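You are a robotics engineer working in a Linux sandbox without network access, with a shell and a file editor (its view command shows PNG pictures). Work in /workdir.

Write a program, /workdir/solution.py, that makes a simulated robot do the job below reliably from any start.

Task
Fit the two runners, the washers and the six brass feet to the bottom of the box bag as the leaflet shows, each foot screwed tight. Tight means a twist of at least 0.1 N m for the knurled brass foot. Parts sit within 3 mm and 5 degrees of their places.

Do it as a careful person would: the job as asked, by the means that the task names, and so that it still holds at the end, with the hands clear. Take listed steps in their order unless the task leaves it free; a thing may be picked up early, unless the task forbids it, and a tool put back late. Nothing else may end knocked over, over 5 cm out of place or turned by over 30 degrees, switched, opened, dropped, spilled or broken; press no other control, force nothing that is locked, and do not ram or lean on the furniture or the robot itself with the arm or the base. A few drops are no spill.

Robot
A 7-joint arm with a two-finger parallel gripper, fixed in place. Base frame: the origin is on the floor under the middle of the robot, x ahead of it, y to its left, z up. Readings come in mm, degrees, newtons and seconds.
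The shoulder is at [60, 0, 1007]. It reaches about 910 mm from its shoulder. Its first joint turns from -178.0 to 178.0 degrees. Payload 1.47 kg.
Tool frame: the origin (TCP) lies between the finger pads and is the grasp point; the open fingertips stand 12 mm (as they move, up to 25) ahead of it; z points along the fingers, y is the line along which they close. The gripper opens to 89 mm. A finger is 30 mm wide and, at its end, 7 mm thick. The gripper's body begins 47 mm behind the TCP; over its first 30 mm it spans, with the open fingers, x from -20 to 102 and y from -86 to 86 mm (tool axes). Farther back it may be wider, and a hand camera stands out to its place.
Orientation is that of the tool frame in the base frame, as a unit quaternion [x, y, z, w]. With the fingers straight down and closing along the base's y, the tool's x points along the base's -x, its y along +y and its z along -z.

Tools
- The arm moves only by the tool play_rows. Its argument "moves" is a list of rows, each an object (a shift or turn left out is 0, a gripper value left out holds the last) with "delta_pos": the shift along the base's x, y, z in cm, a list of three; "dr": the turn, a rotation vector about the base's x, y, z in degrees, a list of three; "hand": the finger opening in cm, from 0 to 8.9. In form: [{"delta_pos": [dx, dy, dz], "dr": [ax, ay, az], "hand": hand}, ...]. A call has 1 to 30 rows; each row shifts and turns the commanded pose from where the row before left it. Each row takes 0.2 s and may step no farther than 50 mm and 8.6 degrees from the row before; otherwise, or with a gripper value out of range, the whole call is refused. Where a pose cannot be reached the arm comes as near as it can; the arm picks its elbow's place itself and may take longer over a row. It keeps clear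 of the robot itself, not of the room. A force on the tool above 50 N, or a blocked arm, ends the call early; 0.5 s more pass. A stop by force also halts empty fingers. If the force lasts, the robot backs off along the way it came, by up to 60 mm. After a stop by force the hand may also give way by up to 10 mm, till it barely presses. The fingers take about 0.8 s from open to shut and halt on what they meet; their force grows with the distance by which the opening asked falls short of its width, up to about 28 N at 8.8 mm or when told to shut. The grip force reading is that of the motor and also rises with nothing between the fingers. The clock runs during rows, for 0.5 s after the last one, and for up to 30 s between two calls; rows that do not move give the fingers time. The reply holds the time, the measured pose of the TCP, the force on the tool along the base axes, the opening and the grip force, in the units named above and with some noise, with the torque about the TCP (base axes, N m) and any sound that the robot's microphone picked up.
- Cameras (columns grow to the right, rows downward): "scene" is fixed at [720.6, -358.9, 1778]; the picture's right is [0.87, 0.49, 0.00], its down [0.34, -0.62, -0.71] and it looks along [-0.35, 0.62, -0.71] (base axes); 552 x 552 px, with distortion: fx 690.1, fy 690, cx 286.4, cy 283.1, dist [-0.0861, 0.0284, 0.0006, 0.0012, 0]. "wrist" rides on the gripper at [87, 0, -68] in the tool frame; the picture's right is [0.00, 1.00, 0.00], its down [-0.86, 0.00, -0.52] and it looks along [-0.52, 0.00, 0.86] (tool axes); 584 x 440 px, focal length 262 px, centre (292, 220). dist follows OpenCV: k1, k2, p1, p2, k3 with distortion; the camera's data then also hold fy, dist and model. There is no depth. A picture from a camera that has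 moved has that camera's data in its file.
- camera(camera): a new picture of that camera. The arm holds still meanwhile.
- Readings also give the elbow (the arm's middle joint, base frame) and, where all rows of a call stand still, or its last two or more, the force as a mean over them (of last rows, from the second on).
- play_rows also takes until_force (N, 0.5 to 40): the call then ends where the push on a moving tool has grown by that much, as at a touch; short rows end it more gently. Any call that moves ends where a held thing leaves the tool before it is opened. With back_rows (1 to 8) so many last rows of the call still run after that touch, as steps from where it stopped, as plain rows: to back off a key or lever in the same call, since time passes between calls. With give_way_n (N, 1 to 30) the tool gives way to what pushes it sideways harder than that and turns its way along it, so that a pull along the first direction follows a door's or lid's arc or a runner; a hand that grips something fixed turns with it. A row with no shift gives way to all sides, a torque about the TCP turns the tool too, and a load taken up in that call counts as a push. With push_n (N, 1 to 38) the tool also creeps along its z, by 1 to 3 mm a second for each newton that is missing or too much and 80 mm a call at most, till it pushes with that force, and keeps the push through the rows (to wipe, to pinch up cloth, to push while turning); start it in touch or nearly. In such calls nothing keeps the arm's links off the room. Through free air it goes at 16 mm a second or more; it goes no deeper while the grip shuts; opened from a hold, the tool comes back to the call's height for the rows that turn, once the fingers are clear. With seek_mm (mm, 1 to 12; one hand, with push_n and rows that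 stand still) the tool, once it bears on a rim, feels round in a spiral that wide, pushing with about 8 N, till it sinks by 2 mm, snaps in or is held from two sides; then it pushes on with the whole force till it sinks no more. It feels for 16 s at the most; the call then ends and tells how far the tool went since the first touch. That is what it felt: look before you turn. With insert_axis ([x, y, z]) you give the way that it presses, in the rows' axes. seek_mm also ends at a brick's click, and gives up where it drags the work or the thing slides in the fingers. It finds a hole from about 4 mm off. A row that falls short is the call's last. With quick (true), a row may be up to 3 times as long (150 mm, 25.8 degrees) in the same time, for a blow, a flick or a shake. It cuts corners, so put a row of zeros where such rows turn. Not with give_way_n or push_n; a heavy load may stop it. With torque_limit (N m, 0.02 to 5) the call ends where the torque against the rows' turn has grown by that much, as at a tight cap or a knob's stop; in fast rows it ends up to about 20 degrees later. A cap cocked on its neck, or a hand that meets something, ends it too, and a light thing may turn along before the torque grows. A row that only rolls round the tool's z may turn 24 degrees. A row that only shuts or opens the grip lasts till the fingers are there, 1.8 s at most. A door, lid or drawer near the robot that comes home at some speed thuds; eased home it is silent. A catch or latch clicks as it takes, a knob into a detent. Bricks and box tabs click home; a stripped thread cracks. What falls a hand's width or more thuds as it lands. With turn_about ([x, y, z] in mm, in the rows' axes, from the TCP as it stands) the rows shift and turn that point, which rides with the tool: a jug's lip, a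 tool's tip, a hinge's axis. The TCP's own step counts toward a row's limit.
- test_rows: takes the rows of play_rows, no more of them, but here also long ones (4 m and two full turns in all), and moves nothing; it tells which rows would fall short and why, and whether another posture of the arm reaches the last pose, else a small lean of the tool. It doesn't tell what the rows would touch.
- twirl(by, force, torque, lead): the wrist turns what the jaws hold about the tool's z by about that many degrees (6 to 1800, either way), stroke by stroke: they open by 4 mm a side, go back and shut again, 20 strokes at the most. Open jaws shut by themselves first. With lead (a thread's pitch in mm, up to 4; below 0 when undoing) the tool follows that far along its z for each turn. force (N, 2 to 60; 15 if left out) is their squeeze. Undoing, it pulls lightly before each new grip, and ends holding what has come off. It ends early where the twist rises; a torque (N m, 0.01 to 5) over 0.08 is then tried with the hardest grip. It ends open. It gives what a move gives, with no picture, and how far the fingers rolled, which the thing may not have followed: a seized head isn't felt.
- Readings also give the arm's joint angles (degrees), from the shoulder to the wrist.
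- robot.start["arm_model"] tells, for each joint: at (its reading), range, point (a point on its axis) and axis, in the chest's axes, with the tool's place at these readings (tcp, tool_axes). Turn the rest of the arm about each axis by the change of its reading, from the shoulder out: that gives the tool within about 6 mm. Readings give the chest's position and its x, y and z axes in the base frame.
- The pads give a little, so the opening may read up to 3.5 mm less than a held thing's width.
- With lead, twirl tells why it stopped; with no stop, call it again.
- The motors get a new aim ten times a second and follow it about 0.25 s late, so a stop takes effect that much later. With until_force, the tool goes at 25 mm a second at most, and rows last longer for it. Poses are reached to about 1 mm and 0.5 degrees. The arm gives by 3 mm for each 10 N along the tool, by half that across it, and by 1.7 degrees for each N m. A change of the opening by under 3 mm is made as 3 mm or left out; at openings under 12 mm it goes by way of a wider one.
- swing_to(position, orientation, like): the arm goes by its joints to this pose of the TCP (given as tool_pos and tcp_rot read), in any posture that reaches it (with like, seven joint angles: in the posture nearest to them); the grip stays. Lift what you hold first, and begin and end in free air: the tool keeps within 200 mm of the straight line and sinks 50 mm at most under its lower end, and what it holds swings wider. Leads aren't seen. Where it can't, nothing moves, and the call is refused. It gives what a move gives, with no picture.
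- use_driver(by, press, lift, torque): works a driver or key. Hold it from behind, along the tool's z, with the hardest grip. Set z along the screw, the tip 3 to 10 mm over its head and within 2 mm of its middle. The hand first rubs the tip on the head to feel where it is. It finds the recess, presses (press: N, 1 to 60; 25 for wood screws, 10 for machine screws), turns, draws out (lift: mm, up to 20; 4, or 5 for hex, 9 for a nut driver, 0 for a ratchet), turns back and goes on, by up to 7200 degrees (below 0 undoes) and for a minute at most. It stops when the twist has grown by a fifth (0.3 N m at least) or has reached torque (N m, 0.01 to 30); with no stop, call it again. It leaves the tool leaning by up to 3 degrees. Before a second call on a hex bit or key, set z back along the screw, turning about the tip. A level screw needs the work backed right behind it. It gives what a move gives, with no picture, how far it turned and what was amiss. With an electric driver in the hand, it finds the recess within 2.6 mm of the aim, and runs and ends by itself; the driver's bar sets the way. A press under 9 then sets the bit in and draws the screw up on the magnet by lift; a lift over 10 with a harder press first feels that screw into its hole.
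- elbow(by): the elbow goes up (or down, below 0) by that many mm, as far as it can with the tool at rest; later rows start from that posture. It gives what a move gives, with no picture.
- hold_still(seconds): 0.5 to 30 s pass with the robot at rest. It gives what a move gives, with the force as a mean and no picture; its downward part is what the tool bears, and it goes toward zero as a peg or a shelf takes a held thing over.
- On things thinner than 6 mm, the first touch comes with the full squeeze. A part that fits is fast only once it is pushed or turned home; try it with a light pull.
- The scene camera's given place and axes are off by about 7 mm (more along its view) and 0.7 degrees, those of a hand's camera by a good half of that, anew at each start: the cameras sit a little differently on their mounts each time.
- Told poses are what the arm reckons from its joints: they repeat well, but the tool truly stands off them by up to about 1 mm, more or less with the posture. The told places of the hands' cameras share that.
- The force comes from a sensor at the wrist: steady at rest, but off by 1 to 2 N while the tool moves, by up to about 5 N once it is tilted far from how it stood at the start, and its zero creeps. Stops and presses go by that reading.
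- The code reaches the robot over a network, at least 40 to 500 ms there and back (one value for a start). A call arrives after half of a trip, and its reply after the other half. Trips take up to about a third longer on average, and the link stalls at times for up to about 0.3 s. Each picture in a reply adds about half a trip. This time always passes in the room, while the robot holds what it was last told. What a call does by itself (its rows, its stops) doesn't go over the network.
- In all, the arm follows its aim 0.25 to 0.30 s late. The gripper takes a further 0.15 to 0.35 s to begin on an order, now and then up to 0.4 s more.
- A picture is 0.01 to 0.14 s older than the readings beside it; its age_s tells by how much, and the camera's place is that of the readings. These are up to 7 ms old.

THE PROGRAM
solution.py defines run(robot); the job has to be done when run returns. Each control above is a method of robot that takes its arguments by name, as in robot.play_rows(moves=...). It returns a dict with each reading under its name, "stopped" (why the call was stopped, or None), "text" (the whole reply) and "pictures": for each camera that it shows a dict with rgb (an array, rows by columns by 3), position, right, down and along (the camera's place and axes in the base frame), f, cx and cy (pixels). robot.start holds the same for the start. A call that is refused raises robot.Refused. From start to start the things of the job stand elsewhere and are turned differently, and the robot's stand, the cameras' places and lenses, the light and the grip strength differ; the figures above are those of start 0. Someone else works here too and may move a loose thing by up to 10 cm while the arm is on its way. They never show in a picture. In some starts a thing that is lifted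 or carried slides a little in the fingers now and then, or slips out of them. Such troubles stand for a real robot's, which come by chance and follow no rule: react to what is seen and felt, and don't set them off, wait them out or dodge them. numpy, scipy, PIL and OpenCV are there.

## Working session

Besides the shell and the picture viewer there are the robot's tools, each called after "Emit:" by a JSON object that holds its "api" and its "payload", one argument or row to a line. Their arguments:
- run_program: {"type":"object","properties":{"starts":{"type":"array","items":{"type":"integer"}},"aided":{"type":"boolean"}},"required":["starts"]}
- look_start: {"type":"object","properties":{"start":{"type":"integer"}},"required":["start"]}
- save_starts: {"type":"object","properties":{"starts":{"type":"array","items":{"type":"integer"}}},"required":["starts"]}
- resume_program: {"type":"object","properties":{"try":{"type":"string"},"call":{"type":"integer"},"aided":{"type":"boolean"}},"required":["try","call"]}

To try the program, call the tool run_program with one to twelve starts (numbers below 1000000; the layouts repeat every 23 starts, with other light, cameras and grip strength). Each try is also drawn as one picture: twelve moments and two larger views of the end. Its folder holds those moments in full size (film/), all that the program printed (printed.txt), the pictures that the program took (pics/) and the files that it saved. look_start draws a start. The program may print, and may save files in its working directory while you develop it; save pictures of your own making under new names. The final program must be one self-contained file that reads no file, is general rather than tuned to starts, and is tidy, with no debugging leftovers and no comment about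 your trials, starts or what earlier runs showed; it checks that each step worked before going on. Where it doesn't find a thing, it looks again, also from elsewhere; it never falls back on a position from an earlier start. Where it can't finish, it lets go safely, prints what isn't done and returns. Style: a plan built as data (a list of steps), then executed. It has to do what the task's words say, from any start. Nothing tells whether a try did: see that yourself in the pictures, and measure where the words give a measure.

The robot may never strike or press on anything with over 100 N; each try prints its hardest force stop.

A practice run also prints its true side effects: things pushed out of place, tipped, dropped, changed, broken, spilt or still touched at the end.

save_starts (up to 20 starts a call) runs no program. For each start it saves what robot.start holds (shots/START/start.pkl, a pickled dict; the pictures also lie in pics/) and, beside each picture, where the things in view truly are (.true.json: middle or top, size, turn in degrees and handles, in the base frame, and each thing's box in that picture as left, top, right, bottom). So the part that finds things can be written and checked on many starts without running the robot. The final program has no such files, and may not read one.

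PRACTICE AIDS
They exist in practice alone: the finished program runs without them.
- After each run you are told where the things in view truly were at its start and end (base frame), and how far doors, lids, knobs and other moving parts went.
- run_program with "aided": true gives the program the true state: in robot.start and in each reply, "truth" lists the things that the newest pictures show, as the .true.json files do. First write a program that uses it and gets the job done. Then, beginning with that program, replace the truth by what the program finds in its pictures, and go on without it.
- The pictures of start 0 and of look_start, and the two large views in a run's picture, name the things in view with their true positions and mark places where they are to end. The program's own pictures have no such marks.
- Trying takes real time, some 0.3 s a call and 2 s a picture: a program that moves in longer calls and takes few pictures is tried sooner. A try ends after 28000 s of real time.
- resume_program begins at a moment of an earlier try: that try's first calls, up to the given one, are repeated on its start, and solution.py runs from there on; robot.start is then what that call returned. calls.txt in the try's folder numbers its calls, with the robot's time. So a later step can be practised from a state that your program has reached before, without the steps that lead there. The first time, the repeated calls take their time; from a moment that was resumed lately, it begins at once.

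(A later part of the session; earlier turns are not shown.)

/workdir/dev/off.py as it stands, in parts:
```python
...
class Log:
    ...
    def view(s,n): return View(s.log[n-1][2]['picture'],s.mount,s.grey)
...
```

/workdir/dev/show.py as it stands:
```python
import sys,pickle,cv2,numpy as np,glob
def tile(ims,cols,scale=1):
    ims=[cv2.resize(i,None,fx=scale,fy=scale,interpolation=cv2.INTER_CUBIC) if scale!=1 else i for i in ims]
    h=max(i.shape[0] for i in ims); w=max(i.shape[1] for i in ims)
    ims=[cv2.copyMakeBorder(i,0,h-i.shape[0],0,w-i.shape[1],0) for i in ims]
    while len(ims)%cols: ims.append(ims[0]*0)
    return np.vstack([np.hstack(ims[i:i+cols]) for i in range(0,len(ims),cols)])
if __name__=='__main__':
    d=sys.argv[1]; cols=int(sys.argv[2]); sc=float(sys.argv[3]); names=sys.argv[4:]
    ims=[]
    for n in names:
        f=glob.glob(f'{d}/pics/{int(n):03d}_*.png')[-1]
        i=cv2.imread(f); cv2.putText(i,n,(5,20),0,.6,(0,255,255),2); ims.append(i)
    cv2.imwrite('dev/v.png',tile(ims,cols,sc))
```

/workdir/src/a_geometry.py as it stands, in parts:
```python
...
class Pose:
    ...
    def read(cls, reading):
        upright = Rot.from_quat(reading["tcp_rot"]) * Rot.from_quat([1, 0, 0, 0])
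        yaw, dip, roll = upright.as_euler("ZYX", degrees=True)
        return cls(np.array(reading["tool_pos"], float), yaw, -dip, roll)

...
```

```bash
cd /workdir && cat > dev/t35.py <<'EOF'
exec(open('dev/off.py').read())
ims=[]
for name,n in eval(sys.argv[1]):
    L=Log(name); v=L.view(n); a=v.rgb[130:370,172:412]
    ims.append(cv2.resize(np.clip(a[...,::-1]*1.6,0,255).astype(np.uint8),None,fx=1.25,fy=1.25))
cv2.imwrite('dev/v.png',tile(ims,4,1))
EOF
python3 dev/t35.py "[('022_start0',178),('022_start0',184),('022_start15',153),('022_start17',147),('022_start17',191),('022_start17',152),('022_start15',45),('022_start1',[int(l.split()[0]) for l in open('runs/022_start1/trace.txt') if 'line_up foot' in l][0])]"; grep -A12 "# .*near right foot" runs/022_start9/trace.txt | cut -c1-150; grep -B6 -m1 "fell short" runs/022_start9/trace.txt | cut -c1-150;  grep -B2 -m1 "cannot be" runs/022_start5/trace.txt | cut -c1-150
```

```text
# 414 screw on the near right foot
  419 swing_to t929 [ 354.   175.2 1030.2] F [-0.2  0.5 -0.2] g 28.4 J [31.  0.  0. 75. -0.] None []
  420 hold_still t930 [ 353.9  175.1 1030. ] F [-0.3  0.6 -0.4] g 28.4 J [31.  0.  0. 75. -0.] None []
  !! 421 the arm was stopped: it fell short
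    map 437 [0, 0, 1] edge 328. top 863. [-4.1  1.   2.4  0.1  0.   0.3]
  !! 441 the arm was stopped: it fell short
  443 swing_to t976 [ 354.4  175.3 1030.1] F [-0.9  0.4 -0.2] g 29.9 J [31. -0.  0. 75.  0.] None []
  444 hold_still t977 [ 354.4  175.3 1030. ] F [-0.9  0.6 -0.4] g 29.9 J [31. -0. -0. 75.  0.] None []
    map 460 [0, 0, 1] edge 328. top 863. [-4.1  1.   2.4  0.1  0.   0.3]
  465 swing_to t1013 [ 354.1  175.3 1029.9] F [-0.6  0.6 -0.6] g 29.6 J [31. -0.  0. 75.  0.] None []
  466 hold_still t1014 [ 354.1  175.3 1030. ] F [-0.7  0.7 -0.5] g 29.6 J [31. -0.  0. 75.  0.] None []
  !! 467 the arm was stopped: it fell short
    map 483 [0, 0, 1] edge 328. top 863. [-4.1  1.   2.4  0.1  0.   0.3]
  310 play_rows t645 [492.3 176.9 906.8] F [-0.6  0.3  0.5] g 18. J [24. -2. -0. 53.  8.] stopped in row 11: the force on the tool changed by as much 
  311 twirl t664 [490.5 176.7 906.1] F [-0.5  0.4  0.1] g 28.4 J [ 23.  -1.  -0.  53. 128.] None ['fingers rolled: 300.0']
    313 confirm foot shift [-0.4  0.3  0. ] tilt 0.0 err 0.42 true-est [-0.8  0.3  0.2] tilt 0
# 314 screw on the far right foot
  319 swing_to t680 [ 354.4  175.5 1030.3] F [-0.8  0.3  0.2] g 28.4 J [31. -0.  0. 75.  0.] None []
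  320 hold_still t681 [ 354.5  175.5 1030.4] F [-0.8  0.   0.1] g 28.4 J [31. -0.  0. 75.  0.] None []
  !! 321 the arm was stopped: it fell short
# 366 screw on the near right foot
    371 locate foot [394.7 684.1 746. ] shift [-0.1 -0.   0.6] tilt 0 true-est [-0.6 -0.1  0.3] tilt 0
  !! 371 the foot cannot be reached where it liesTraceback (most recent call last):
  File "/workdir/dev/t35.py", line 4, in <module>
    L=Log(name); v=L.view(n); a=v.rgb[130:370,172:412]
                   ~~~~~~^^^
  File "<string>", line 18, in view
KeyError: 'picture'
```

View /workdir/dev/v.png

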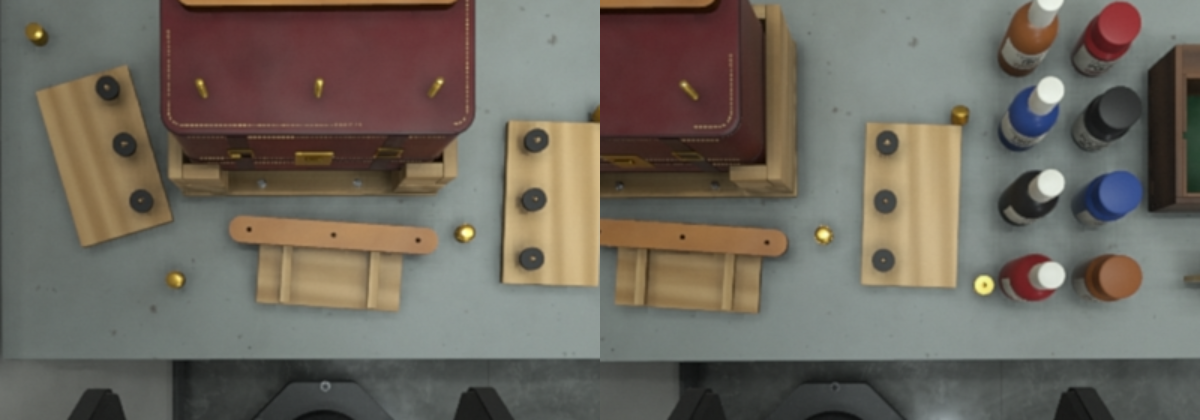

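```bash
cd /workdir && wc -l src/* && cat build.sh && cat src/a_geometry.py
```

```text
  268 src/a_geometry.py
  330 src/b_vision.py
  228 src/c_terrain.py
  276 src/d_planning.py
   87 src/e_arm.py
  395 src/f_job.py
 1584 total
#!/bin/sh
cat src/[a-z]_*.py > solution.py
[ "$1" = final ] || cat dev/hook.py >> solution.py
python3 -m py_compile solution.py
"""Fit two runners, six washers and six brass feet to the studs of an upturned box bag.

Lengths are in mm, angles in degrees and forces in N. The bench frame has its origin under the
middle of the bag, x away from the robot and y along the bag, to the left.
"""
from dataclasses import dataclass, field, replace
from functools import cached_property, lru_cache
from itertools import combinations, islice, product

import cv2
import numpy as np
from scipy import ndimage
from scipy.optimize import differential_evolution, least_squares
from scipy.spatial.transform import Rotation as Rot

# The workplace.
TABLE = 740.0
BOARD = TABLE + 8
PEG_SHOULDER = TABLE + 16
BAG_TOP = TABLE + 123
CRADLE_TOP = TABLE + 62
TALLEST = TABLE + 272
BAG_HALF = (65, 118)
CRADLE_HALF = (83, 135)
LEAFLET_LEAN = 30.0
WALL_GAP = 22.0
STUD_ROWS = (37.0, -37.0)
STUD_COLUMNS = (85.0, 0.0, -85.0)
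STUD_LENGTH = 19.0
THREAD_PITCH = 0.8

# The hand, in the tool frame.
FINGER_TIP = 25.0
FINGER_HALF = 15.0
FINGER_THICKNESS = 7.0
FINGER_LINK = 55.0
WIDE_OPEN = 89.0
CAMERA = np.array([87.0, 0.0, -68.0])
CAMERA_PITCH = 31.0

# The arm: how far the links' axes lie off the lines from joint to joint.
ELBOW_CRANK = 22.9
FOREARM_CRANK = 12.8

GAP = 12.0                  # how much wider than a part the jaws open
PITCH_RANGE = (-30.0, 56.0)
MAX_ROLL = 20.0
MIN_GAP = 3.0               # between a finger and the part that it is to take
TIGHT = 20.0                # the cost above which a grasp is searched for more finely
MAX_TWIST = 145.0           # of the last joint
EASY_BEND = 25.0            # of the wrist, which may flip over when it is straight
MIN_BEND = 5.0
CRUISE = BAG_TOP + 77       # a height at which the hand clears the bag
LOOKOUT = TALLEST + 108     # a height at which the arm may swing about
TORQUE = 0.15               # N m
TRIES = 6
UP = np.array([0.0, 0.0, 1.0])

# Places in the bench frame from which the whole bench is seen, and poses close to the studs.
OVERVIEW = [np.array([x, y, TALLEST + 48]) for x, y in
            ((-210, 0), (-210, 190), (30, 190), (80, 0), (30, -250), (-210, -250), (-100, -60))]
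STUD_VIEWS = [(-60, 0, CRUISE, 0, 0), (0, 0, CRUISE - 10, -90, 0), (-30, 0, CRUISE - 10, 0, CAMERA_PITCH),
              (0, 0, CRUISE - 10, 90, 0)]


class Setback(Exception):
    """A try at a step has failed; the step may be tried again."""


# ---------------------------------------------------------------------------------------------
# Geometry

def first(entry):
    return entry[0]


def heading(angle):
    return np.array([np.cos(np.radians(angle)), np.sin(np.radians(angle)), 0.0])


def bearing(vector):
    return np.degrees(np.arctan2(vector[1], vector[0]))


def wrap(angle):
    return (angle + 180) % 360 - 180


def norm(vectors):
    return np.linalg.norm(vectors, axis=-1)


def unit(vectors):
    return vectors / norm(vectors)[..., None]


def about_z(angle):
    return Rot.from_euler("z", angle, degrees=True)


def lathe(*profile, count=32):
    """Points on the rings (radius, height) of a turned body."""
    angles = np.linspace(0, 2 * np.pi, count, endpoint=False)
    return np.vstack([np.c_[r * np.cos(angles), r * np.sin(angles), np.full(count, z)]
                      for r, z in profile])


@dataclass(frozen=True, eq=False)
class Pose:
    """A tool pose: fingers down and camera towards `yaw`; `pitch` lifts the camera's side."""
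    place: np.ndarray
    yaw: float
    pitch: float = 0.0
    roll: float = 0.0

    @classmethod
    def read(cls, reading):
        upright = Rot.from_quat(reading["tcp_rot"]) * Rot.from_quat([1, 0, 0, 0])
        yaw, dip, roll = upright.as_euler("ZYX", degrees=True)
        return cls(np.array(reading["tool_pos"], float), yaw, -dip, roll)

    @cached_property
    def turn(self):
        upright = Rot.from_euler("ZYX", [self.yaw, -self.pitch, self.roll], degrees=True)
        return upright * Rot.from_quat([1, 0, 0, 0])

    @cached_property
    def axes(self):
        return self.turn.as_matrix().T

    def world(self, points):
        return self.place + points @ self.axes

    def shifted(self, shift):
        return replace(self, place=self.place + shift)

    def bringing(self, point, goal):
        """The same attitude, placed so that a point of the tool frame lies at `goal`."""
        return self.shifted(goal - self.world(point))


class Frame:
    """The bench frame; heights are the same as in the base frame."""

    def __init__(self, middle, yaw):
        self.origin = np.array([middle[0], middle[1], 0.0])
        self.yaw = yaw
        self.axes = about_z(yaw).as_matrix().T

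    def world(self, points):
        return self.origin + np.asarray(points, float) @ self.axes

    def local(self, points):
        return (points - self.origin) @ self.axes.T


class Grid:
    """Square cells on the bench."""

    def __init__(self, frame, xs, ys, cell):
        self.frame, self.cell, self.corner = frame, cell, np.array([xs[0], ys[0]])
        self.x, self.y = np.meshgrid(np.arange(*xs, cell), np.arange(*ys, cell), indexing="ij")
        self.points = frame.world(np.dstack([self.x, self.y, np.zeros(self.x.shape)]))

    def index(self, points):
        return (self.frame.local(points)[..., :2] - self.corner) / self.cell

    def cells(self, points):
        index = np.rint(self.index(points)).astype(int)
        return tuple(np.clip(index[..., k], 0, self.x.shape[k] - 1) for k in (0, 1))

    def box(self, half, radius=0.0, middle=(0, 0)):
        over = [np.maximum(np.abs(along - at) - size + radius, 0)
                for along, at, size in zip((self.x, self.y), middle, half)]
        return np.hypot(*over) <= radius


# ---------------------------------------------------------------------------------------------
# The parts

@dataclass(frozen=True, eq=False)
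class Kind:
    """A sort of part. Its own frame has the origin in its middle and z along its hole."""
    name: str
    width: float        # between the jaws
    height: float
    side: tuple         # heights between which its side is straight
    tips: float         # how far above its underside the fingertips should end
    body: np.ndarray    # points on its surface
    marks: tuple        # (picture layer, points) of each convex shape that shows in pictures


RUNNER_BODY = np.vstack([lathe((13, -4), (13, 4), count=16) + [x, 0, 0] for x in (-92, 0, 92)])
RUNNER_HOLES = tuple(("dark", lathe((3, 4)) + [x, 0, 0]) for x in STUD_COLUMNS)
WASHER_BODY = lathe((12, -2), (12, 2))
FOOT_BODY = lathe((9, -6.75), (9, 3.5), (8.2, 5.4), (4, 6.75))

RUNNER = Kind("runner", 26, 8, (-4, 4), -1.0, RUNNER_BODY, (("tan", RUNNER_BODY), *RUNNER_HOLES))
WASHER = Kind("washer", 24, 4, (-2, 2), -3.0, WASHER_BODY, (("dark", WASHER_BODY),))
FOOT = Kind("foot", 18, 13.5, (-6.75, 3.5), 2.5, FOOT_BODY, (("knurl", FOOT_BODY),))
STACK = (RUNNER, WASHER, FOOT)


def stud(stack):
    """What shows of a stud above a stack of parts and inside their hole; the origin is its tip."""
    length, sunk = STUD_LENGTH - stack, 1.5 if stack else 0
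    body = lathe((2.5, -length - sunk), (2.5, -2), (1, 0))
    return Kind("stud", 5, length, (-length, -2), 0, body, (("brass", body),))


@dataclass(frozen=True, eq=False)
class Part:
    kind: Kind
    place: np.ndarray
    turn: Rot = Rot.identity()

    @property
    def axis(self):
        return self.turn.apply(UP)

    @property
    def tilt(self):
        return np.degrees(np.arccos(np.clip(self.axis[2], -1, 1)))

    @cached_property
    def body(self):
        return self.place + self.turn.apply(self.kind.body)

    @property
    def bottom(self):
        return self.body[:, 2].min()

    @property
    def top(self):
        return self.body[:, 2].max()

    def near(self, other):
        return self.kind is other.kind and norm(self.place - other.place) < 8

    def marks(self):
        return [(cue, self.place + self.turn.apply(points)) for cue, points in self.kind.marks]

    def nudged(self, shift, twist=(0, 0, 0)):
        return Part(self.kind, self.place + shift, Rot.from_rotvec(twist, degrees=True) * self.turn)


@dataclass(frozen=True, eq=False)
class Hold:
    """A part between the jaws: its middle in the tool frame, and the pitch that sets it upright."""
    kind: Kind
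    middle: np.ndarray
    lean: float
    askew: bool = False     # taken with the jaws at a slant, so that it may not lie flat on the pads

    @classmethod
    def of(cls, part, pose):
        """The hold after the jaws have shut, pushing the part along its support to their middle."""
        across = pose.axes[1] * [1, 1, 0]
        offset = part.place - pose.place
        offset = offset - across * (pose.axes[1] @ offset) / (across @ across)
        x, _, z = pose.axes @ part.axis
        return cls(part.kind, pose.axes @ offset, np.degrees(np.arctan2(x, -z)), abs(pose.roll) > 2)

    def part(self, pose):
        level = Pose(np.zeros(3), 0, self.lean)
        return Part(self.kind, pose.world(self.middle), pose.turn * level.turn.inv())
```

```bash
cd /workdir && cat src/b_vision.py
```

```text
# ---------------------------------------------------------------------------------------------
# Pictures

@dataclass(frozen=True)
class Edges:
    """Points of a body's outline in one view, and the places where they were seen."""
    view: "View"
    points: np.ndarray
    normals: np.ndarray
    pixels: np.ndarray
    share: float

    def misses(self, points):
        return ((self.view.project(points) - self.pixels) * self.normals).sum(axis=1)


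def disc(diameter):
    size = int(diameter) | 1
    return cv2.getStructuringElement(cv2.MORPH_ELLIPSE, (size, size))


class View:
    """A picture with its camera. Colours are taken relative to `grey`, the table's colour."""

    def __init__(self, picture, mount=np.zeros(6), grey=np.full(3, 120.0)):
        self.rgb = np.asarray(picture["rgb"], np.float32)
        self.size = np.array(self.rgb.shape[1::-1])
        self.told = (np.array(picture["position"], float),
                     np.column_stack([picture[name] for name in ("right", "down", "along")]))
        self.focal = np.array([picture["f"], picture.get("fy", picture["f"])])
        self.middle = np.array([picture["cx"], picture["cy"]])
        self.bend = np.array(picture.get("dist", (0, 0)), float)[:2]
        self.grey = grey
        self.remount(mount)

    def remount(self, mount):
        """Correct the told camera pose by a shift and a turn in the camera's own axes."""
        place, axes = self.told
        self.place = place + axes @ mount[:3]
        self.axes = axes @ Rot.from_rotvec(mount[3:], degrees=True).as_matrix()

    def project(self, points):
        local = (points - self.place) @ self.axes
        flat = local[..., :2] / np.maximum(local[..., 2:], 1e-3)
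        if self.bend.any():
            square = np.minimum((flat ** 2).sum(-1, keepdims=True), 1.0)
            flat = flat * (1 + self.bend[0] * square + self.bend[1] * square ** 2)
        return flat * self.focal + self.middle

    def shows(self, points):
        pixels = self.project(points)
        return ((pixels > 1) & (pixels < self.size - 2)).all(axis=-1)

    def sample(self, image, points):
        """The image's values at a 2-D array of points; 0 outside the picture."""
        pixels = np.clip(self.project(points), -9999, 9999).astype(np.float32)
        return cv2.remap(image.astype(np.float32), pixels[..., 0], pixels[..., 1], cv2.INTER_LINEAR)

    def lookup(self, mask, points):
        pixels = np.rint(np.clip(self.project(points), 0, self.size - 1)).astype(int)
        return mask[pixels[..., 1], pixels[..., 0]] & self.shows(points)

    def colours(self, blur):
        smooth = (cv2.GaussianBlur(self.rgb, (0, 0), blur) + 4) / (self.grey + 4)
        return smooth.astype(np.float32).transpose(2, 0, 1)

    def tones(self, blur):
        """Redness, yellowness and brightness as logarithms of ratios; 0 on the table."""
        red, green, blue = np.log(self.colours(blur))
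        return red - green, green - blue, green

    @cached_property
    def brass(self):
        red, green, blue = np.log(self.colours(0.5) + 0.03)
        return np.clip(2 * green - red - blue, 0, 0.45)

    @cached_property
    def knurl(self):
        """Brass, also where it mirrors the bag's leather."""
        red, _, blue = np.log(self.colours(0.5) + 0.03)
        return np.clip(red - blue - 0.8, self.brass, 0.45)

    @cached_property
    def dark(self):
        red, _, blue = self.colours(0.5)
        return 0.4 * blue - red

    @cached_property
    def tan(self):
        red, green, blue = np.log(self.colours(0.8) + 0.03)
        return np.clip(np.minimum(2 * (red - green - 0.17), green - blue), 0, 0.3)

    @cached_property
    def colourless(self):
        redness, yellowness, light = self.tones(1.0)
        return (np.hypot(redness - 0.05, yellowness - 0.03) < 0.17) & (light < -0.1)

    def leather(self):
        redness, yellowness, _ = self.tones(1.0)
        return (redness > 0.2) & (yellowness < 0.35 * redness)

    def floors(self):
        """Masks of the bare table, and of table and wooden boards together."""
        redness, yellowness, light = self.tones(1.3)
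        table = ((np.abs(redness + 0.005) < 0.033) & (np.abs(yellowness) < 0.05)
                 & (light > -0.8) & (light < 0.45))
        wood = (np.abs(redness - 0.22) < 0.065) & (np.abs(yellowness - 0.3) < 0.1) & (light > -0.7)
        table, wood = (ndimage.binary_opening(mask, np.ones((4, 4))) for mask in (table, wood))
        return table, ndimage.binary_closing(table | wood, np.ones((5, 5)))

    def rim(self, body, count=36):
        """Evenly spaced points of a convex body's outline, with their outward normals."""
        pixels = self.project(body)
        corners = cv2.convexHull(pixels.astype(np.float32), returnPoints=False).ravel()
        corners = np.r_[corners, corners[0]]
        lengths = np.r_[0, np.cumsum(norm(np.diff(pixels[corners], axis=0)))]
        marks = (np.arange(count) + 0.5) / count * lengths[-1]
        points = np.column_stack([np.interp(marks, lengths, column) for column in body[corners].T])
        along = np.diff(pixels[corners], axis=0)[np.searchsorted(lengths, marks) - 1]
        return points, unit(along[:, ::-1] * [1, -1])

    def edges(self, cue, body, slack):
        """Where `cue` falls off around a body that is up to `slack` pixels from its given place."""
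        if self.shows(body).mean() < 0.6:
            return None
        points, normals = self.rim(body)
        points, normals = points[self.shows(points)], normals[self.shows(points)]
        image, pixels = getattr(self, cue), self.project(points)

        def fall(places):
            inner, outer = (cv2.remap(image, (places + step * normals).astype(np.float32), None,
                                      cv2.INTER_LINEAR) for step in (-0.8, 0.8))
            return inner - outer

        shifts = np.array(list(product(range(-slack, slack + 1), repeat=2)))
        fits = np.sqrt(np.maximum(fall(pixels + shifts[:, None]), 0)).mean(axis=1)
        pixels = pixels + shifts[fits.argmax()]
        steps = np.arange(-3, 3.01, 0.25)[:, None]
        falls = np.maximum(fall(pixels + steps[..., None] * normals), 1e-6)
        peaks = (falls * np.exp(-steps ** 2 / 16)).argmax(axis=0)
        weights = falls ** 3 * (np.abs(steps - steps[peaks, 0]) < 1.3)
        pixels = pixels + ((weights * steps).sum(axis=0) / weights.sum(axis=0))[:, None] * normals
        sharp = (falls.max(axis=0) > 0.08) & (np.abs(steps[peaks, 0]) < 2.9)
        if sharp.mean() < 0.4:
            return None
        return Edges(self, points[sharp], normals[sharp], pixels[sharp], sharp.mean())


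def find_leather(view):
    """Points of the largest patch of maroon leather, taken to lie level with the bag's bottom."""
    grid = Grid(Frame((0, 0), 0), (-900, 1000), (-1000, 1000), 2.0)
    mask = ndimage.binary_opening(view.sample(view.leather(), grid.points + UP * BAG_TOP) > 0.5,
                                  np.ones((9, 9)))
    labels, count = ndimage.label(mask)
    if not count:
        return np.zeros((0, 3))
    return grid.points[labels == 1 + np.bincount(labels.ravel())[1:].argmax()]


def table_colour(views, frame):
    """The commonest colour around the bag."""
    points = Grid(frame, (-230, 130), (-300, 300), 6.0).points + UP * TABLE
    colours = np.vstack([view.sample(cv2.GaussianBlur(view.rgb, (0, 0), 1.5), points)[view.shows(points)]
                         for view in views])
    hues = -np.diff(np.log(colours + 4))
    counts, edges = np.histogramdd(hues, [np.arange(-0.4, 0.4, 0.01)] * 2)
    peak = np.unravel_index(ndimage.gaussian_filter(counts, 1).argmax(), counts.shape)
    return np.median(colours[norm(hues - edges[0][list(peak)] - 0.005) < 0.03], axis=0)


def calibrate(views, frame):
    """Fit the camera's mounting error and the bag's place to the studs' outlines in all views."""
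    bodies = [stud(0).body + [x, y, STUD_LENGTH] for x, y in product(STUD_ROWS, STUD_COLUMNS)]

    def misfit(guess):
        for view in views:
            view.remount(guess[:6])
        bag = Frame(guess[6:8], guess[9])
        misses = [edges.misses(bag.world(points + UP * guess[8])) + guess[10] for edges, points in seen]
        return np.concatenate(misses + [guess[:6] * 0.05])

    guess = np.r_[np.zeros(6), frame.origin[:2], BAG_TOP, frame.yaw, 0.0]
    for slack in (22, 6, 1):
        frame, top = Frame(guess[6:8], guess[9]), UP * guess[8]
        found = [view.edges("brass", frame.world(body + top), slack) for view in views for body in bodies]
        seen = [(edges, frame.local(edges.points) - top) for edges in found if edges]
        if len(seen) < 20:
            raise Setback("the studs are not seen")
        guess = least_squares(misfit, guess, loss="cauchy", f_scale=0.25 + slack / 4).x
        error = np.median(np.abs(misfit(guess)))
    if error > 0.7:
        raise Setback("the studs do not agree between the pictures")
    return guess[:6], Frame(guess[6:8], guess[9]), guess[8]


def spots(view, kind, grid, level):
    """Where round marks of a kind's size and colour appear, if they are at this level."""
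    diameter = np.ptp(kind.marks[-1][1][:, 0]) / grid.cell
    points = grid.points + UP * level
    cue = view.sample(view.brass if kind is FOOT else -view.colours(0.5)[0], points)
    if kind is FOOT:
        mask, fitting, sizes = cue > 0.24, np.ones_like(cue), (0.65, 1.55)
    elif kind is WASHER:
        mask = cue > 0.72 * cv2.morphologyEx(cue, cv2.MORPH_OPEN, disc(1.5 * diameter))
        fitting, sizes = view.sample(view.colourless, points), (0.8, 1.3)
    else:
        mask = cue > 0.82 * cv2.morphologyEx(cue, cv2.MORPH_OPEN, disc(2.2 * diameter))
        fitting, sizes = view.sample(view.tan > 0.2, points), (0.6, 1.7)
    mask = ndimage.binary_opening(ndimage.binary_fill_holes(mask), disc(0.5 * diameter))
    fitting = ndimage.uniform_filter(fitting, int(17 / grid.cell))
    found = []
    for contour in cv2.findContours(mask.astype(np.uint8), cv2.RETR_EXTERNAL, cv2.CHAIN_APPROX_NONE)[0]:
        (column, row), across, _ = cv2.minAreaRect(contour)
        across = (np.array(across) + 1) / diameter
        if sizes[0] < across.min() and across.max() < sizes[1] and fitting[int(row), int(column)] > 0.5:
            found.append(grid.frame.world([*(grid.corner + np.array([row, column]) * grid.cell), level]))
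    return found


def triangulate(views, kind, grid, level):
    """Marks near this level on which at least two views agree."""
    rays = [(view.place, spot) for view in views for spot in spots(view, kind, grid, level)]
    if not rays:
        return []
    eyes, hits = np.array(rays).transpose(1, 0, 2)
    across = np.eye(3) - np.einsum("ni,nj->nij", unit(hits - eyes), unit(hits - eyes))

    def crossing(chosen):
        return np.linalg.solve(across[chosen].sum(0), np.einsum("nij,nj->i", across[chosen], hits[chosen]))

    options = []
    for pair in map(list, combinations(range(len(rays)), 2)):
        if norm(np.diff(hits[pair], axis=0)) < 20 and norm(np.diff(eyes[pair], axis=0)) > 40:
            misses = norm(np.einsum("nij,nj->ni", across, crossing(pair) - hits))
            if misses[pair].max() < 1.5 and abs(crossing(pair)[2] - level) < 16:
                options.append(((misses < 3).sum() - misses[pair].max(), crossing(misses < 3)))
    marks = []
    for _, mark in sorted(options, key=lambda option: -option[0]):
        if all(norm((mark - other)[:2]) > 14 for other in marks):
            marks.append(mark)
    return marks


def detect(views, kind, grid, level):
    """Parts of a kind that lie on or a little above this level, the clearest first."""
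    marks = triangulate(views, kind, grid, level + 10)
    if kind is RUNNER:
        parts = [Part(kind, (one + other - UP * kind.height) / 2, about_z(bearing(one - other)))
                 for one, other in combinations(marks, 2)
                 if abs(norm(one - other) - np.ptp(STUD_COLUMNS)) < 4
                 and norm(marks - (one + other) / 2).min() < 5]
    else:
        parts = [Part(kind, mark) for mark in marks]
    found = []
    for part in parts:
        fits = [adjust(part, [view], 5 * view.axes.T[:2], slacks=(2,))[1] for view in views]
        if np.sort(fits)[1] < 1.1:
            found.append((np.sort(fits)[1], part))
    return [part for _, part in sorted(found, key=first)]


def adjust(part, views, shifts, twists=(), slacks=(6, 1)):
    """Fit a part to its edges; `shifts` and `twists` are the motions to be expected of it.

    Returns the part, the mean miss in pixels and the number of views that showed it.
    """
    shifts, twists = np.reshape(shifts, (-1, 3)), np.reshape(twists, (-1, 3))
    amounts = np.zeros(len(shifts) + len(twists) + 1)

    def moved(by):
        return part.nudged(by[:len(shifts)] @ shifts, by[len(shifts):-1] @ twists)

    def misfit(by):
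        trial = moved(by)
        misses = [edges.misses(trial.place + trial.turn.apply(points)) for edges, points in seen]
        return np.r_[np.concatenate(misses) + by[-1] / 4, by]

    for slack in slacks:
        fitted = moved(amounts)
        found = [view.edges(cue, points, slack) for view in views for cue, points in fitted.marks()]
        seen = [(edges, fitted.turn.inv().apply(edges.points - fitted.place)) for edges in found if edges]
        if not seen:
            return part, np.inf, 0
        amounts = least_squares(misfit, amounts, loss="soft_l1", f_scale=0.4, xtol=1e-3, ftol=1e-3).x
    error = np.minimum(np.abs(misfit(amounts)[:-len(amounts)]), 2).mean()
    share = np.mean([edges.share for edges, _ in seen])
    return moved(amounts), error + (1 - share), len({edges.view for edges, _ in seen})


def hole_contrast(foot, views):
    """How much darker than its surroundings the hole is, where the pose would put it in sight."""
    ring = foot.place + foot.turn.apply(np.vstack([lathe((r, FOOT.side[0]), count=8) for r in (1, 5)]))
    contrasts = []
    for view in views:
        if -foot.axis @ unit(view.place - foot.place) > 0.4:
            hole, face = np.median(view.sample(view.rgb[..., 0], ring.reshape(2, 8, 3)), axis=1)
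            contrasts.append(1 - hole / max(face, 1))
    return np.mean(contrasts) if contrasts else None


def locate(part, views):
    """The part's exact pose from two or more views, or None if they do not show it there."""
    anywhere = 10 * np.eye(3)
    rough = part
    part, _, count = adjust(part, views, anywhere, 10 * UP, slacks=(6,))
    if count < 2 or norm(part.place - rough.place) > 10:
        return None
    guesses = [part]
    if part.kind is FOOT:
        attitudes = [(0, 0), (180, 0)] + [(90, yaw) for yaw in range(0, 360, 60)]
        guesses = [replace(part, turn=Rot.from_euler("yz", angles, degrees=True)) for angles in attitudes]
    fits = []
    for guess in guesses:
        fit, error, count = adjust(guess, views, anywhere, 20 * np.eye(3), slacks=(2, 1, 0))
        contrast = hole_contrast(fit, views) if part.kind is FOOT else None
        doubt = 0 if contrast is None else np.clip(0.3 - contrast, -0.2, 0.3)
        fits.append((error + doubt if count >= 2 else np.inf, fit))
    error, part = min(fits, key=first)
    if error > 1.0:
        return None
    lean = part.tilt - 90 * round(part.tilt / 90)
    resting = part.nudged(np.zeros(3), unit(np.cross(part.axis, UP) + 1e-9) * lean)
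    resting, resting_error, _ = adjust(resting, views, anywhere, 20 * UP, slacks=(1, 0))
    if abs(lean) > (4 if part.kind is RUNNER else 12) and error < 0.75 * resting_error:
        return part
    if part.kind is WASHER and abs(resting.bottom - PEG_SHOULDER) < 2:
        return adjust(resting.nudged(UP * (PEG_SHOULDER - resting.bottom)), views, anywhere[:2], slacks=(1,))[0]
    return resting
```

```bash
cd /workdir && cat src/c_terrain.py
```

```text
# ---------------------------------------------------------------------------------------------
# Obstacles

def patch(shape, corners, margin):
    """A mask of the convex hull of some (column, row) points, grown by a margin."""
    mask = np.zeros(shape, np.uint8)
    cv2.fillConvexPoly(mask, cv2.convexHull(np.rint(corners).astype(np.int32)), 1)
    return cv2.dilate(mask, disc(2 * margin)) > 0


class Terrain:
    """Heights of everything on the bench: what is not seen to be free counts as taken."""

    def __init__(self, views, frame, top, parts):
        self.grid = Grid(frame, (-252, 420), (-560, 460), 2.0)
        self.height = np.full(self.grid.x.shape, TALLEST)
        self.fields = None
        for view in views:
            self.carve(view, parts)
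        self.edge = self.find_edge(views)
        self.add_leaflet()
        self.add_bag(top)
        self.height[(self.grid.y > self.edge - 8) | (self.grid.x == self.grid.x.min())] = TABLE
        self.height[self.grid.y > self.edge + WALL_GAP] = 2000
        for part in parts:
            self.put(part)

    def find_edge(self, views):
        """The table's edge by the wall: a step into shadow that runs all along the bench."""
        strip = Grid(self.grid.frame, (-240, 100), (200, 460), 2.0)
        steps = []
        for view in views:
            light = view.sample(view.tones(1.0)[2], strip.points + UP * TABLE)
            shown = view.shows(strip.points + UP * TABLE)
            steps.append(np.ma.array(light[:, 2:] - light[:, :-2], mask=~(shown[:, 2:] & shown[:, :-2])))
        return strip.y[0, 1 + np.ma.median(np.ma.vstack(steps), axis=0).argmin()]

    def carve(self, view, parts):
        """A line of sight that ends on the table, a board or a part passes over whatever is below."""
        table, low = view.floors()
        for part in parts:
            if view.shows(part.place):
                low |= patch(low.shape, view.project(part.body), 4)
        for level in np.arange(TABLE, TALLEST, 8):
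            doubtful = self.height > level
            seen = view.lookup(low if level > TABLE else table, self.grid.points[doubtful] + UP * level)
            self.height[doubtful] = np.where(seen, level, self.height[doubtful])

    def add_leaflet(self):
        """The leaflet leans back from the front edge of the large hidden patch behind the bag."""
        x, y = self.grid.x, self.grid.y
        hidden = ndimage.binary_opening((self.height > TABLE) & (x > CRADLE_HALF[0] + 10) & (y < self.edge),
                                        np.ones((15, 15)))
        labels, count = ndimage.label(hidden)
        if not count:
            return
        sheet = labels == 1 + np.bincount(labels.ravel())[1:].argmax()
        ys, xs = y[0, sheet.any(0)], x[sheet.argmax(0), 0][sheet.any(0)]
        gap = len(ys) // 4
        slope = np.median((xs[gap:] - xs[:-gap]) / (ys[gap:] - ys[:-gap]))
        offset = np.median(xs - slope * ys)
        ends = (ys + slope * xs)[np.abs(xs - slope * ys - offset) < 5]
        behind, along = x - slope * y - offset, y + slope * x
        under = (behind > -6) & (along > ends.min() - 6) & (along < ends.max() + 6)
        rise = 8 * np.ceil(np.maximum(behind + 2, 0) / np.tan(np.radians(LEAFLET_LEAN)) / 8)
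        self.height[under] = np.minimum(TABLE + rise, TALLEST)[under]

    def add_bag(self, top):
        box, height = self.grid.box, self.height
        beside = box(np.add(CRADLE_HALF, 30))
        height[beside & (self.grid.x < CRADLE_HALF[0] + 10)] = np.minimum(
            height[beside & (self.grid.x < CRADLE_HALF[0] + 10)], TABLE + 24)
        height[box(CRADLE_HALF)] = CRADLE_TOP
        height[box((6, 90), middle=(-BAG_HALF[0], 0))] = top - 24
        height[box(BAG_HALF, 15)] = top
        for spot in product(STUD_ROWS, STUD_COLUMNS):
            height[box((3, 3), middle=spot)] = top + STUD_LENGTH

    def under(self, part, margin):
        self.fields = None
        return patch(self.height.shape, np.column_stack(self.grid.cells(part.body)[::-1]), margin)

    def put(self, part):
        mask = self.under(part, 0)
        self.height[mask] = np.maximum(self.height[mask], 2 * np.ceil(part.top / 2))

    def take(self, part):
        """Clear the place where a part lies, down to the table or board under it."""
        if not self.on_bag(part.place):
            mask = self.under(part, 2) & ~self.grid.box(CRADLE_HALF) & (self.grid.y <= self.edge)
            level = TABLE if part.bottom < TABLE + 4 else BOARD
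            self.height[mask] = np.minimum(self.height[mask], level)

    def on_bag(self, point):
        return (np.abs(self.grid.frame.local(point)[:2]) < BAG_HALF).all()

    def level(self, points):
        return self.height[self.grid.cells(points)]

    def hides(self, eye, point):
        line = point + np.linspace(25, 300, 56)[:, None] * unit(eye - point)
        return (self.level(line) > line[:, 2])[line[:, 2] < eye[2]].any()

    def room(self, points):
        """The least sideways distance from the points to anything taller; below 0 inside it."""
        if self.fields is None:
            self.levels = np.r_[0, np.unique(self.height)[:-1]]
            self.fields = np.array([self.distances(self.height > level) for level in self.levels])
        layer = np.searchsorted(self.levels, points[..., 2], side="right") - 1
        return ndimage.map_coordinates(self.fields, [layer, *self.grid.index(points).T],
                                       order=1, mode="nearest").min()

    def distances(self, taken):
        outside, inside = (np.minimum(cv2.distanceTransform(mask.astype(np.uint8), cv2.DIST_L2, 5), 30)
                           for mask in (~taken, taken))
        return ((outside - inside + taken - 0.5) * self.grid.cell).astype(np.float32)


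def loft(*sections, spacing):
    """Points on a skin stretched over closed outlines that have equally many corners."""
    points = []
    for near, far in zip(map(np.array, sections), map(np.array, sections[1:])):
        for share in np.linspace(0, 1, int(norm(far - near).max() / spacing) + 2):
            ring = near + share * (far - near)
            points += [np.linspace(a, b, int(norm(b - a) / spacing) + 1, endpoint=False)
                       for a, b in zip(ring, np.roll(ring, 1, axis=0))]
    return np.vstack(points)


def oblong(z, xs, ys):
    return [(xs[i], ys[j], z) for i, j in ((0, 0), (0, 1), (1, 1), (1, 0))]


def octagon(z, thick, thin, wide):
    half = [(-thin, wide), (thin, wide), (thick, 15), (thick, -15)]
    return [(sign * x, sign * y, z) for sign in (1, -1) for x, y in half]


HOUSING = np.vstack([
    loft(octagon(-48, 19, 16, 48), octagon(-78, 33, 21, 52), octagon(-150, 38, 24, 48), spacing=8),
    loft(oblong(-82, (-56.5, -30), (-15, 15)), oblong(-120, (-56.5, -30), (-15, 15)), spacing=7),
    loft(oblong(-63, (76, 98), (-13, 13)), oblong(-76, (70, 104), (-13, 13)),
         oblong(-98, (78, 104), (-13, 13)), spacing=8),
    np.linspace((75, 0, -85), (35, 0, -120), 8),
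    lathe(*[(40, z) for z in range(-150, -290, -20)], count=16)])


def retreat(opening):
    """How far the fingers draw back on their links as the jaws open."""
    return FINGER_LINK - np.sqrt(FINGER_LINK ** 2 - (opening / 2 - 9) ** 2)


@lru_cache(512)
def fingers(opening):
    """Points on both fingers and, apart from them, on their knuckles."""
    inner, back, across = opening / 2, retreat(opening), (-FINGER_HALF, FINGER_HALF)
    finger = loft(oblong(FINGER_TIP - back, across, (inner, inner + FINGER_THICKNESS)),
                  oblong(-22 - back, across, (inner, inner + 13)), spacing=5)
    knuckle = loft(oblong(-24 - back, (-7, 7), (inner, inner + 14)),
                   oblong(-46 - back, (-7, 7), (inner, min(inner + 49, 86))),
                   oblong(-74, (-7, 7), (inner, 54)), spacing=8)
    return [np.vstack([points, points * [1, -1, 1]]) for points in (finger, knuckle)]


class Body:
    """What the arm can reach, and the space that its hand and wrist take up."""

    def __init__(self, start):
        model = start["arm_model"]
        joints, tool_z = np.array(model["point"]), np.array(model["tool_axes"][2])
        self.shoulder = start["chest position"] + joints[1] @ np.array(start["chest axes"])
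        self.upper_arm, self.forearm = norm(joints[3] - joints[1]), norm(joints[5] - joints[3])
        self.hand_length = (model["tcp"] - joints[5]) @ tool_z
        self.wrist_offset = norm(np.cross(model["tcp"] - joints[5], tool_z))

    def azimuth(self, place):
        return bearing(place - self.shoulder)

    def twist(self, pose):
        """Roughly the angle of the last joint."""
        return wrap(self.azimuth(pose.place) - pose.yaw)

    def between(self, start, goal, step):
        """Poses on the straight way to a goal; the yaw goes round where the last joint allows."""
        swing = (wrap(self.azimuth(goal.place) - self.azimuth(start.place))
                 - self.twist(goal) + self.twist(start))
        turns = np.array([swing, goal.pitch - start.pitch, goal.roll - start.roll])
        count = int(max(norm(goal.place - start.place) / step, norm(turns) / 7.5)) + 1
        return [Pose(start.place + share * (goal.place - start.place),
                     *(share * turns + [start.yaw, start.pitch, start.roll]))
                for share in np.arange(1, count + 1) / count]

    def wrist(self, pose):
        along = pose.axes[2]
        heel = pose.place - self.hand_length * along
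        inward = self.shoulder - heel
        return heel + self.wrist_offset * unit(inward - (inward @ along) * along)

    def slack(self, pose):
        """How far the wrist is from its outer and inner limits."""
        stretch = norm(self.wrist(pose) - self.shoulder)
        return min(self.upper_arm + self.forearm - stretch, stretch - 150)

    def posture(self, pose):
        """Roughly the joint angles with the elbow at its highest."""
        def corner(a, b, opposite):
            return np.degrees(np.arccos(np.clip((a * a + b * b - opposite ** 2) / (2 * a * b), -1, 1)))

        reach = self.wrist(pose) - self.shoulder
        outward, stretch = heading(bearing(reach)), norm(reach)
        forearm = (np.degrees(np.arctan2(reach @ outward, -reach[2]))
                   - corner(self.forearm, stretch, self.upper_arm) - FOREARM_CRANK)
        elbow = 180 + ELBOW_CRANK - corner(self.upper_arm, self.forearm, stretch)
        hand = np.degrees(np.arctan2(pose.axes[2] @ outward, -pose.axes[2, 2]))
        return np.array([bearing(reach), 180 - elbow - forearm, 0, elbow, 0, forearm - hand, self.twist(pose)])

    def points(self, pose, opening):
        """Points on the hand and the wrist; all but the fingers are lowered by a margin."""
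        finger, knuckle = fingers(opening)
        wrist = self.wrist(pose)
        inward = unit(self.shoulder - wrist)
        right = unit(np.cross(UP, inward))
        forearm = [wrist + back * inward + side * right - (48 - 0.2 * max(back, 0)) * UP
                   for back in range(-40, 130, 20) for side in range(-45, 106, 15)]
        rest = np.vstack([pose.world(knuckle), pose.world(HOUSING), forearm])
        return np.vstack([pose.world(finger), rest - 4 * UP])
```

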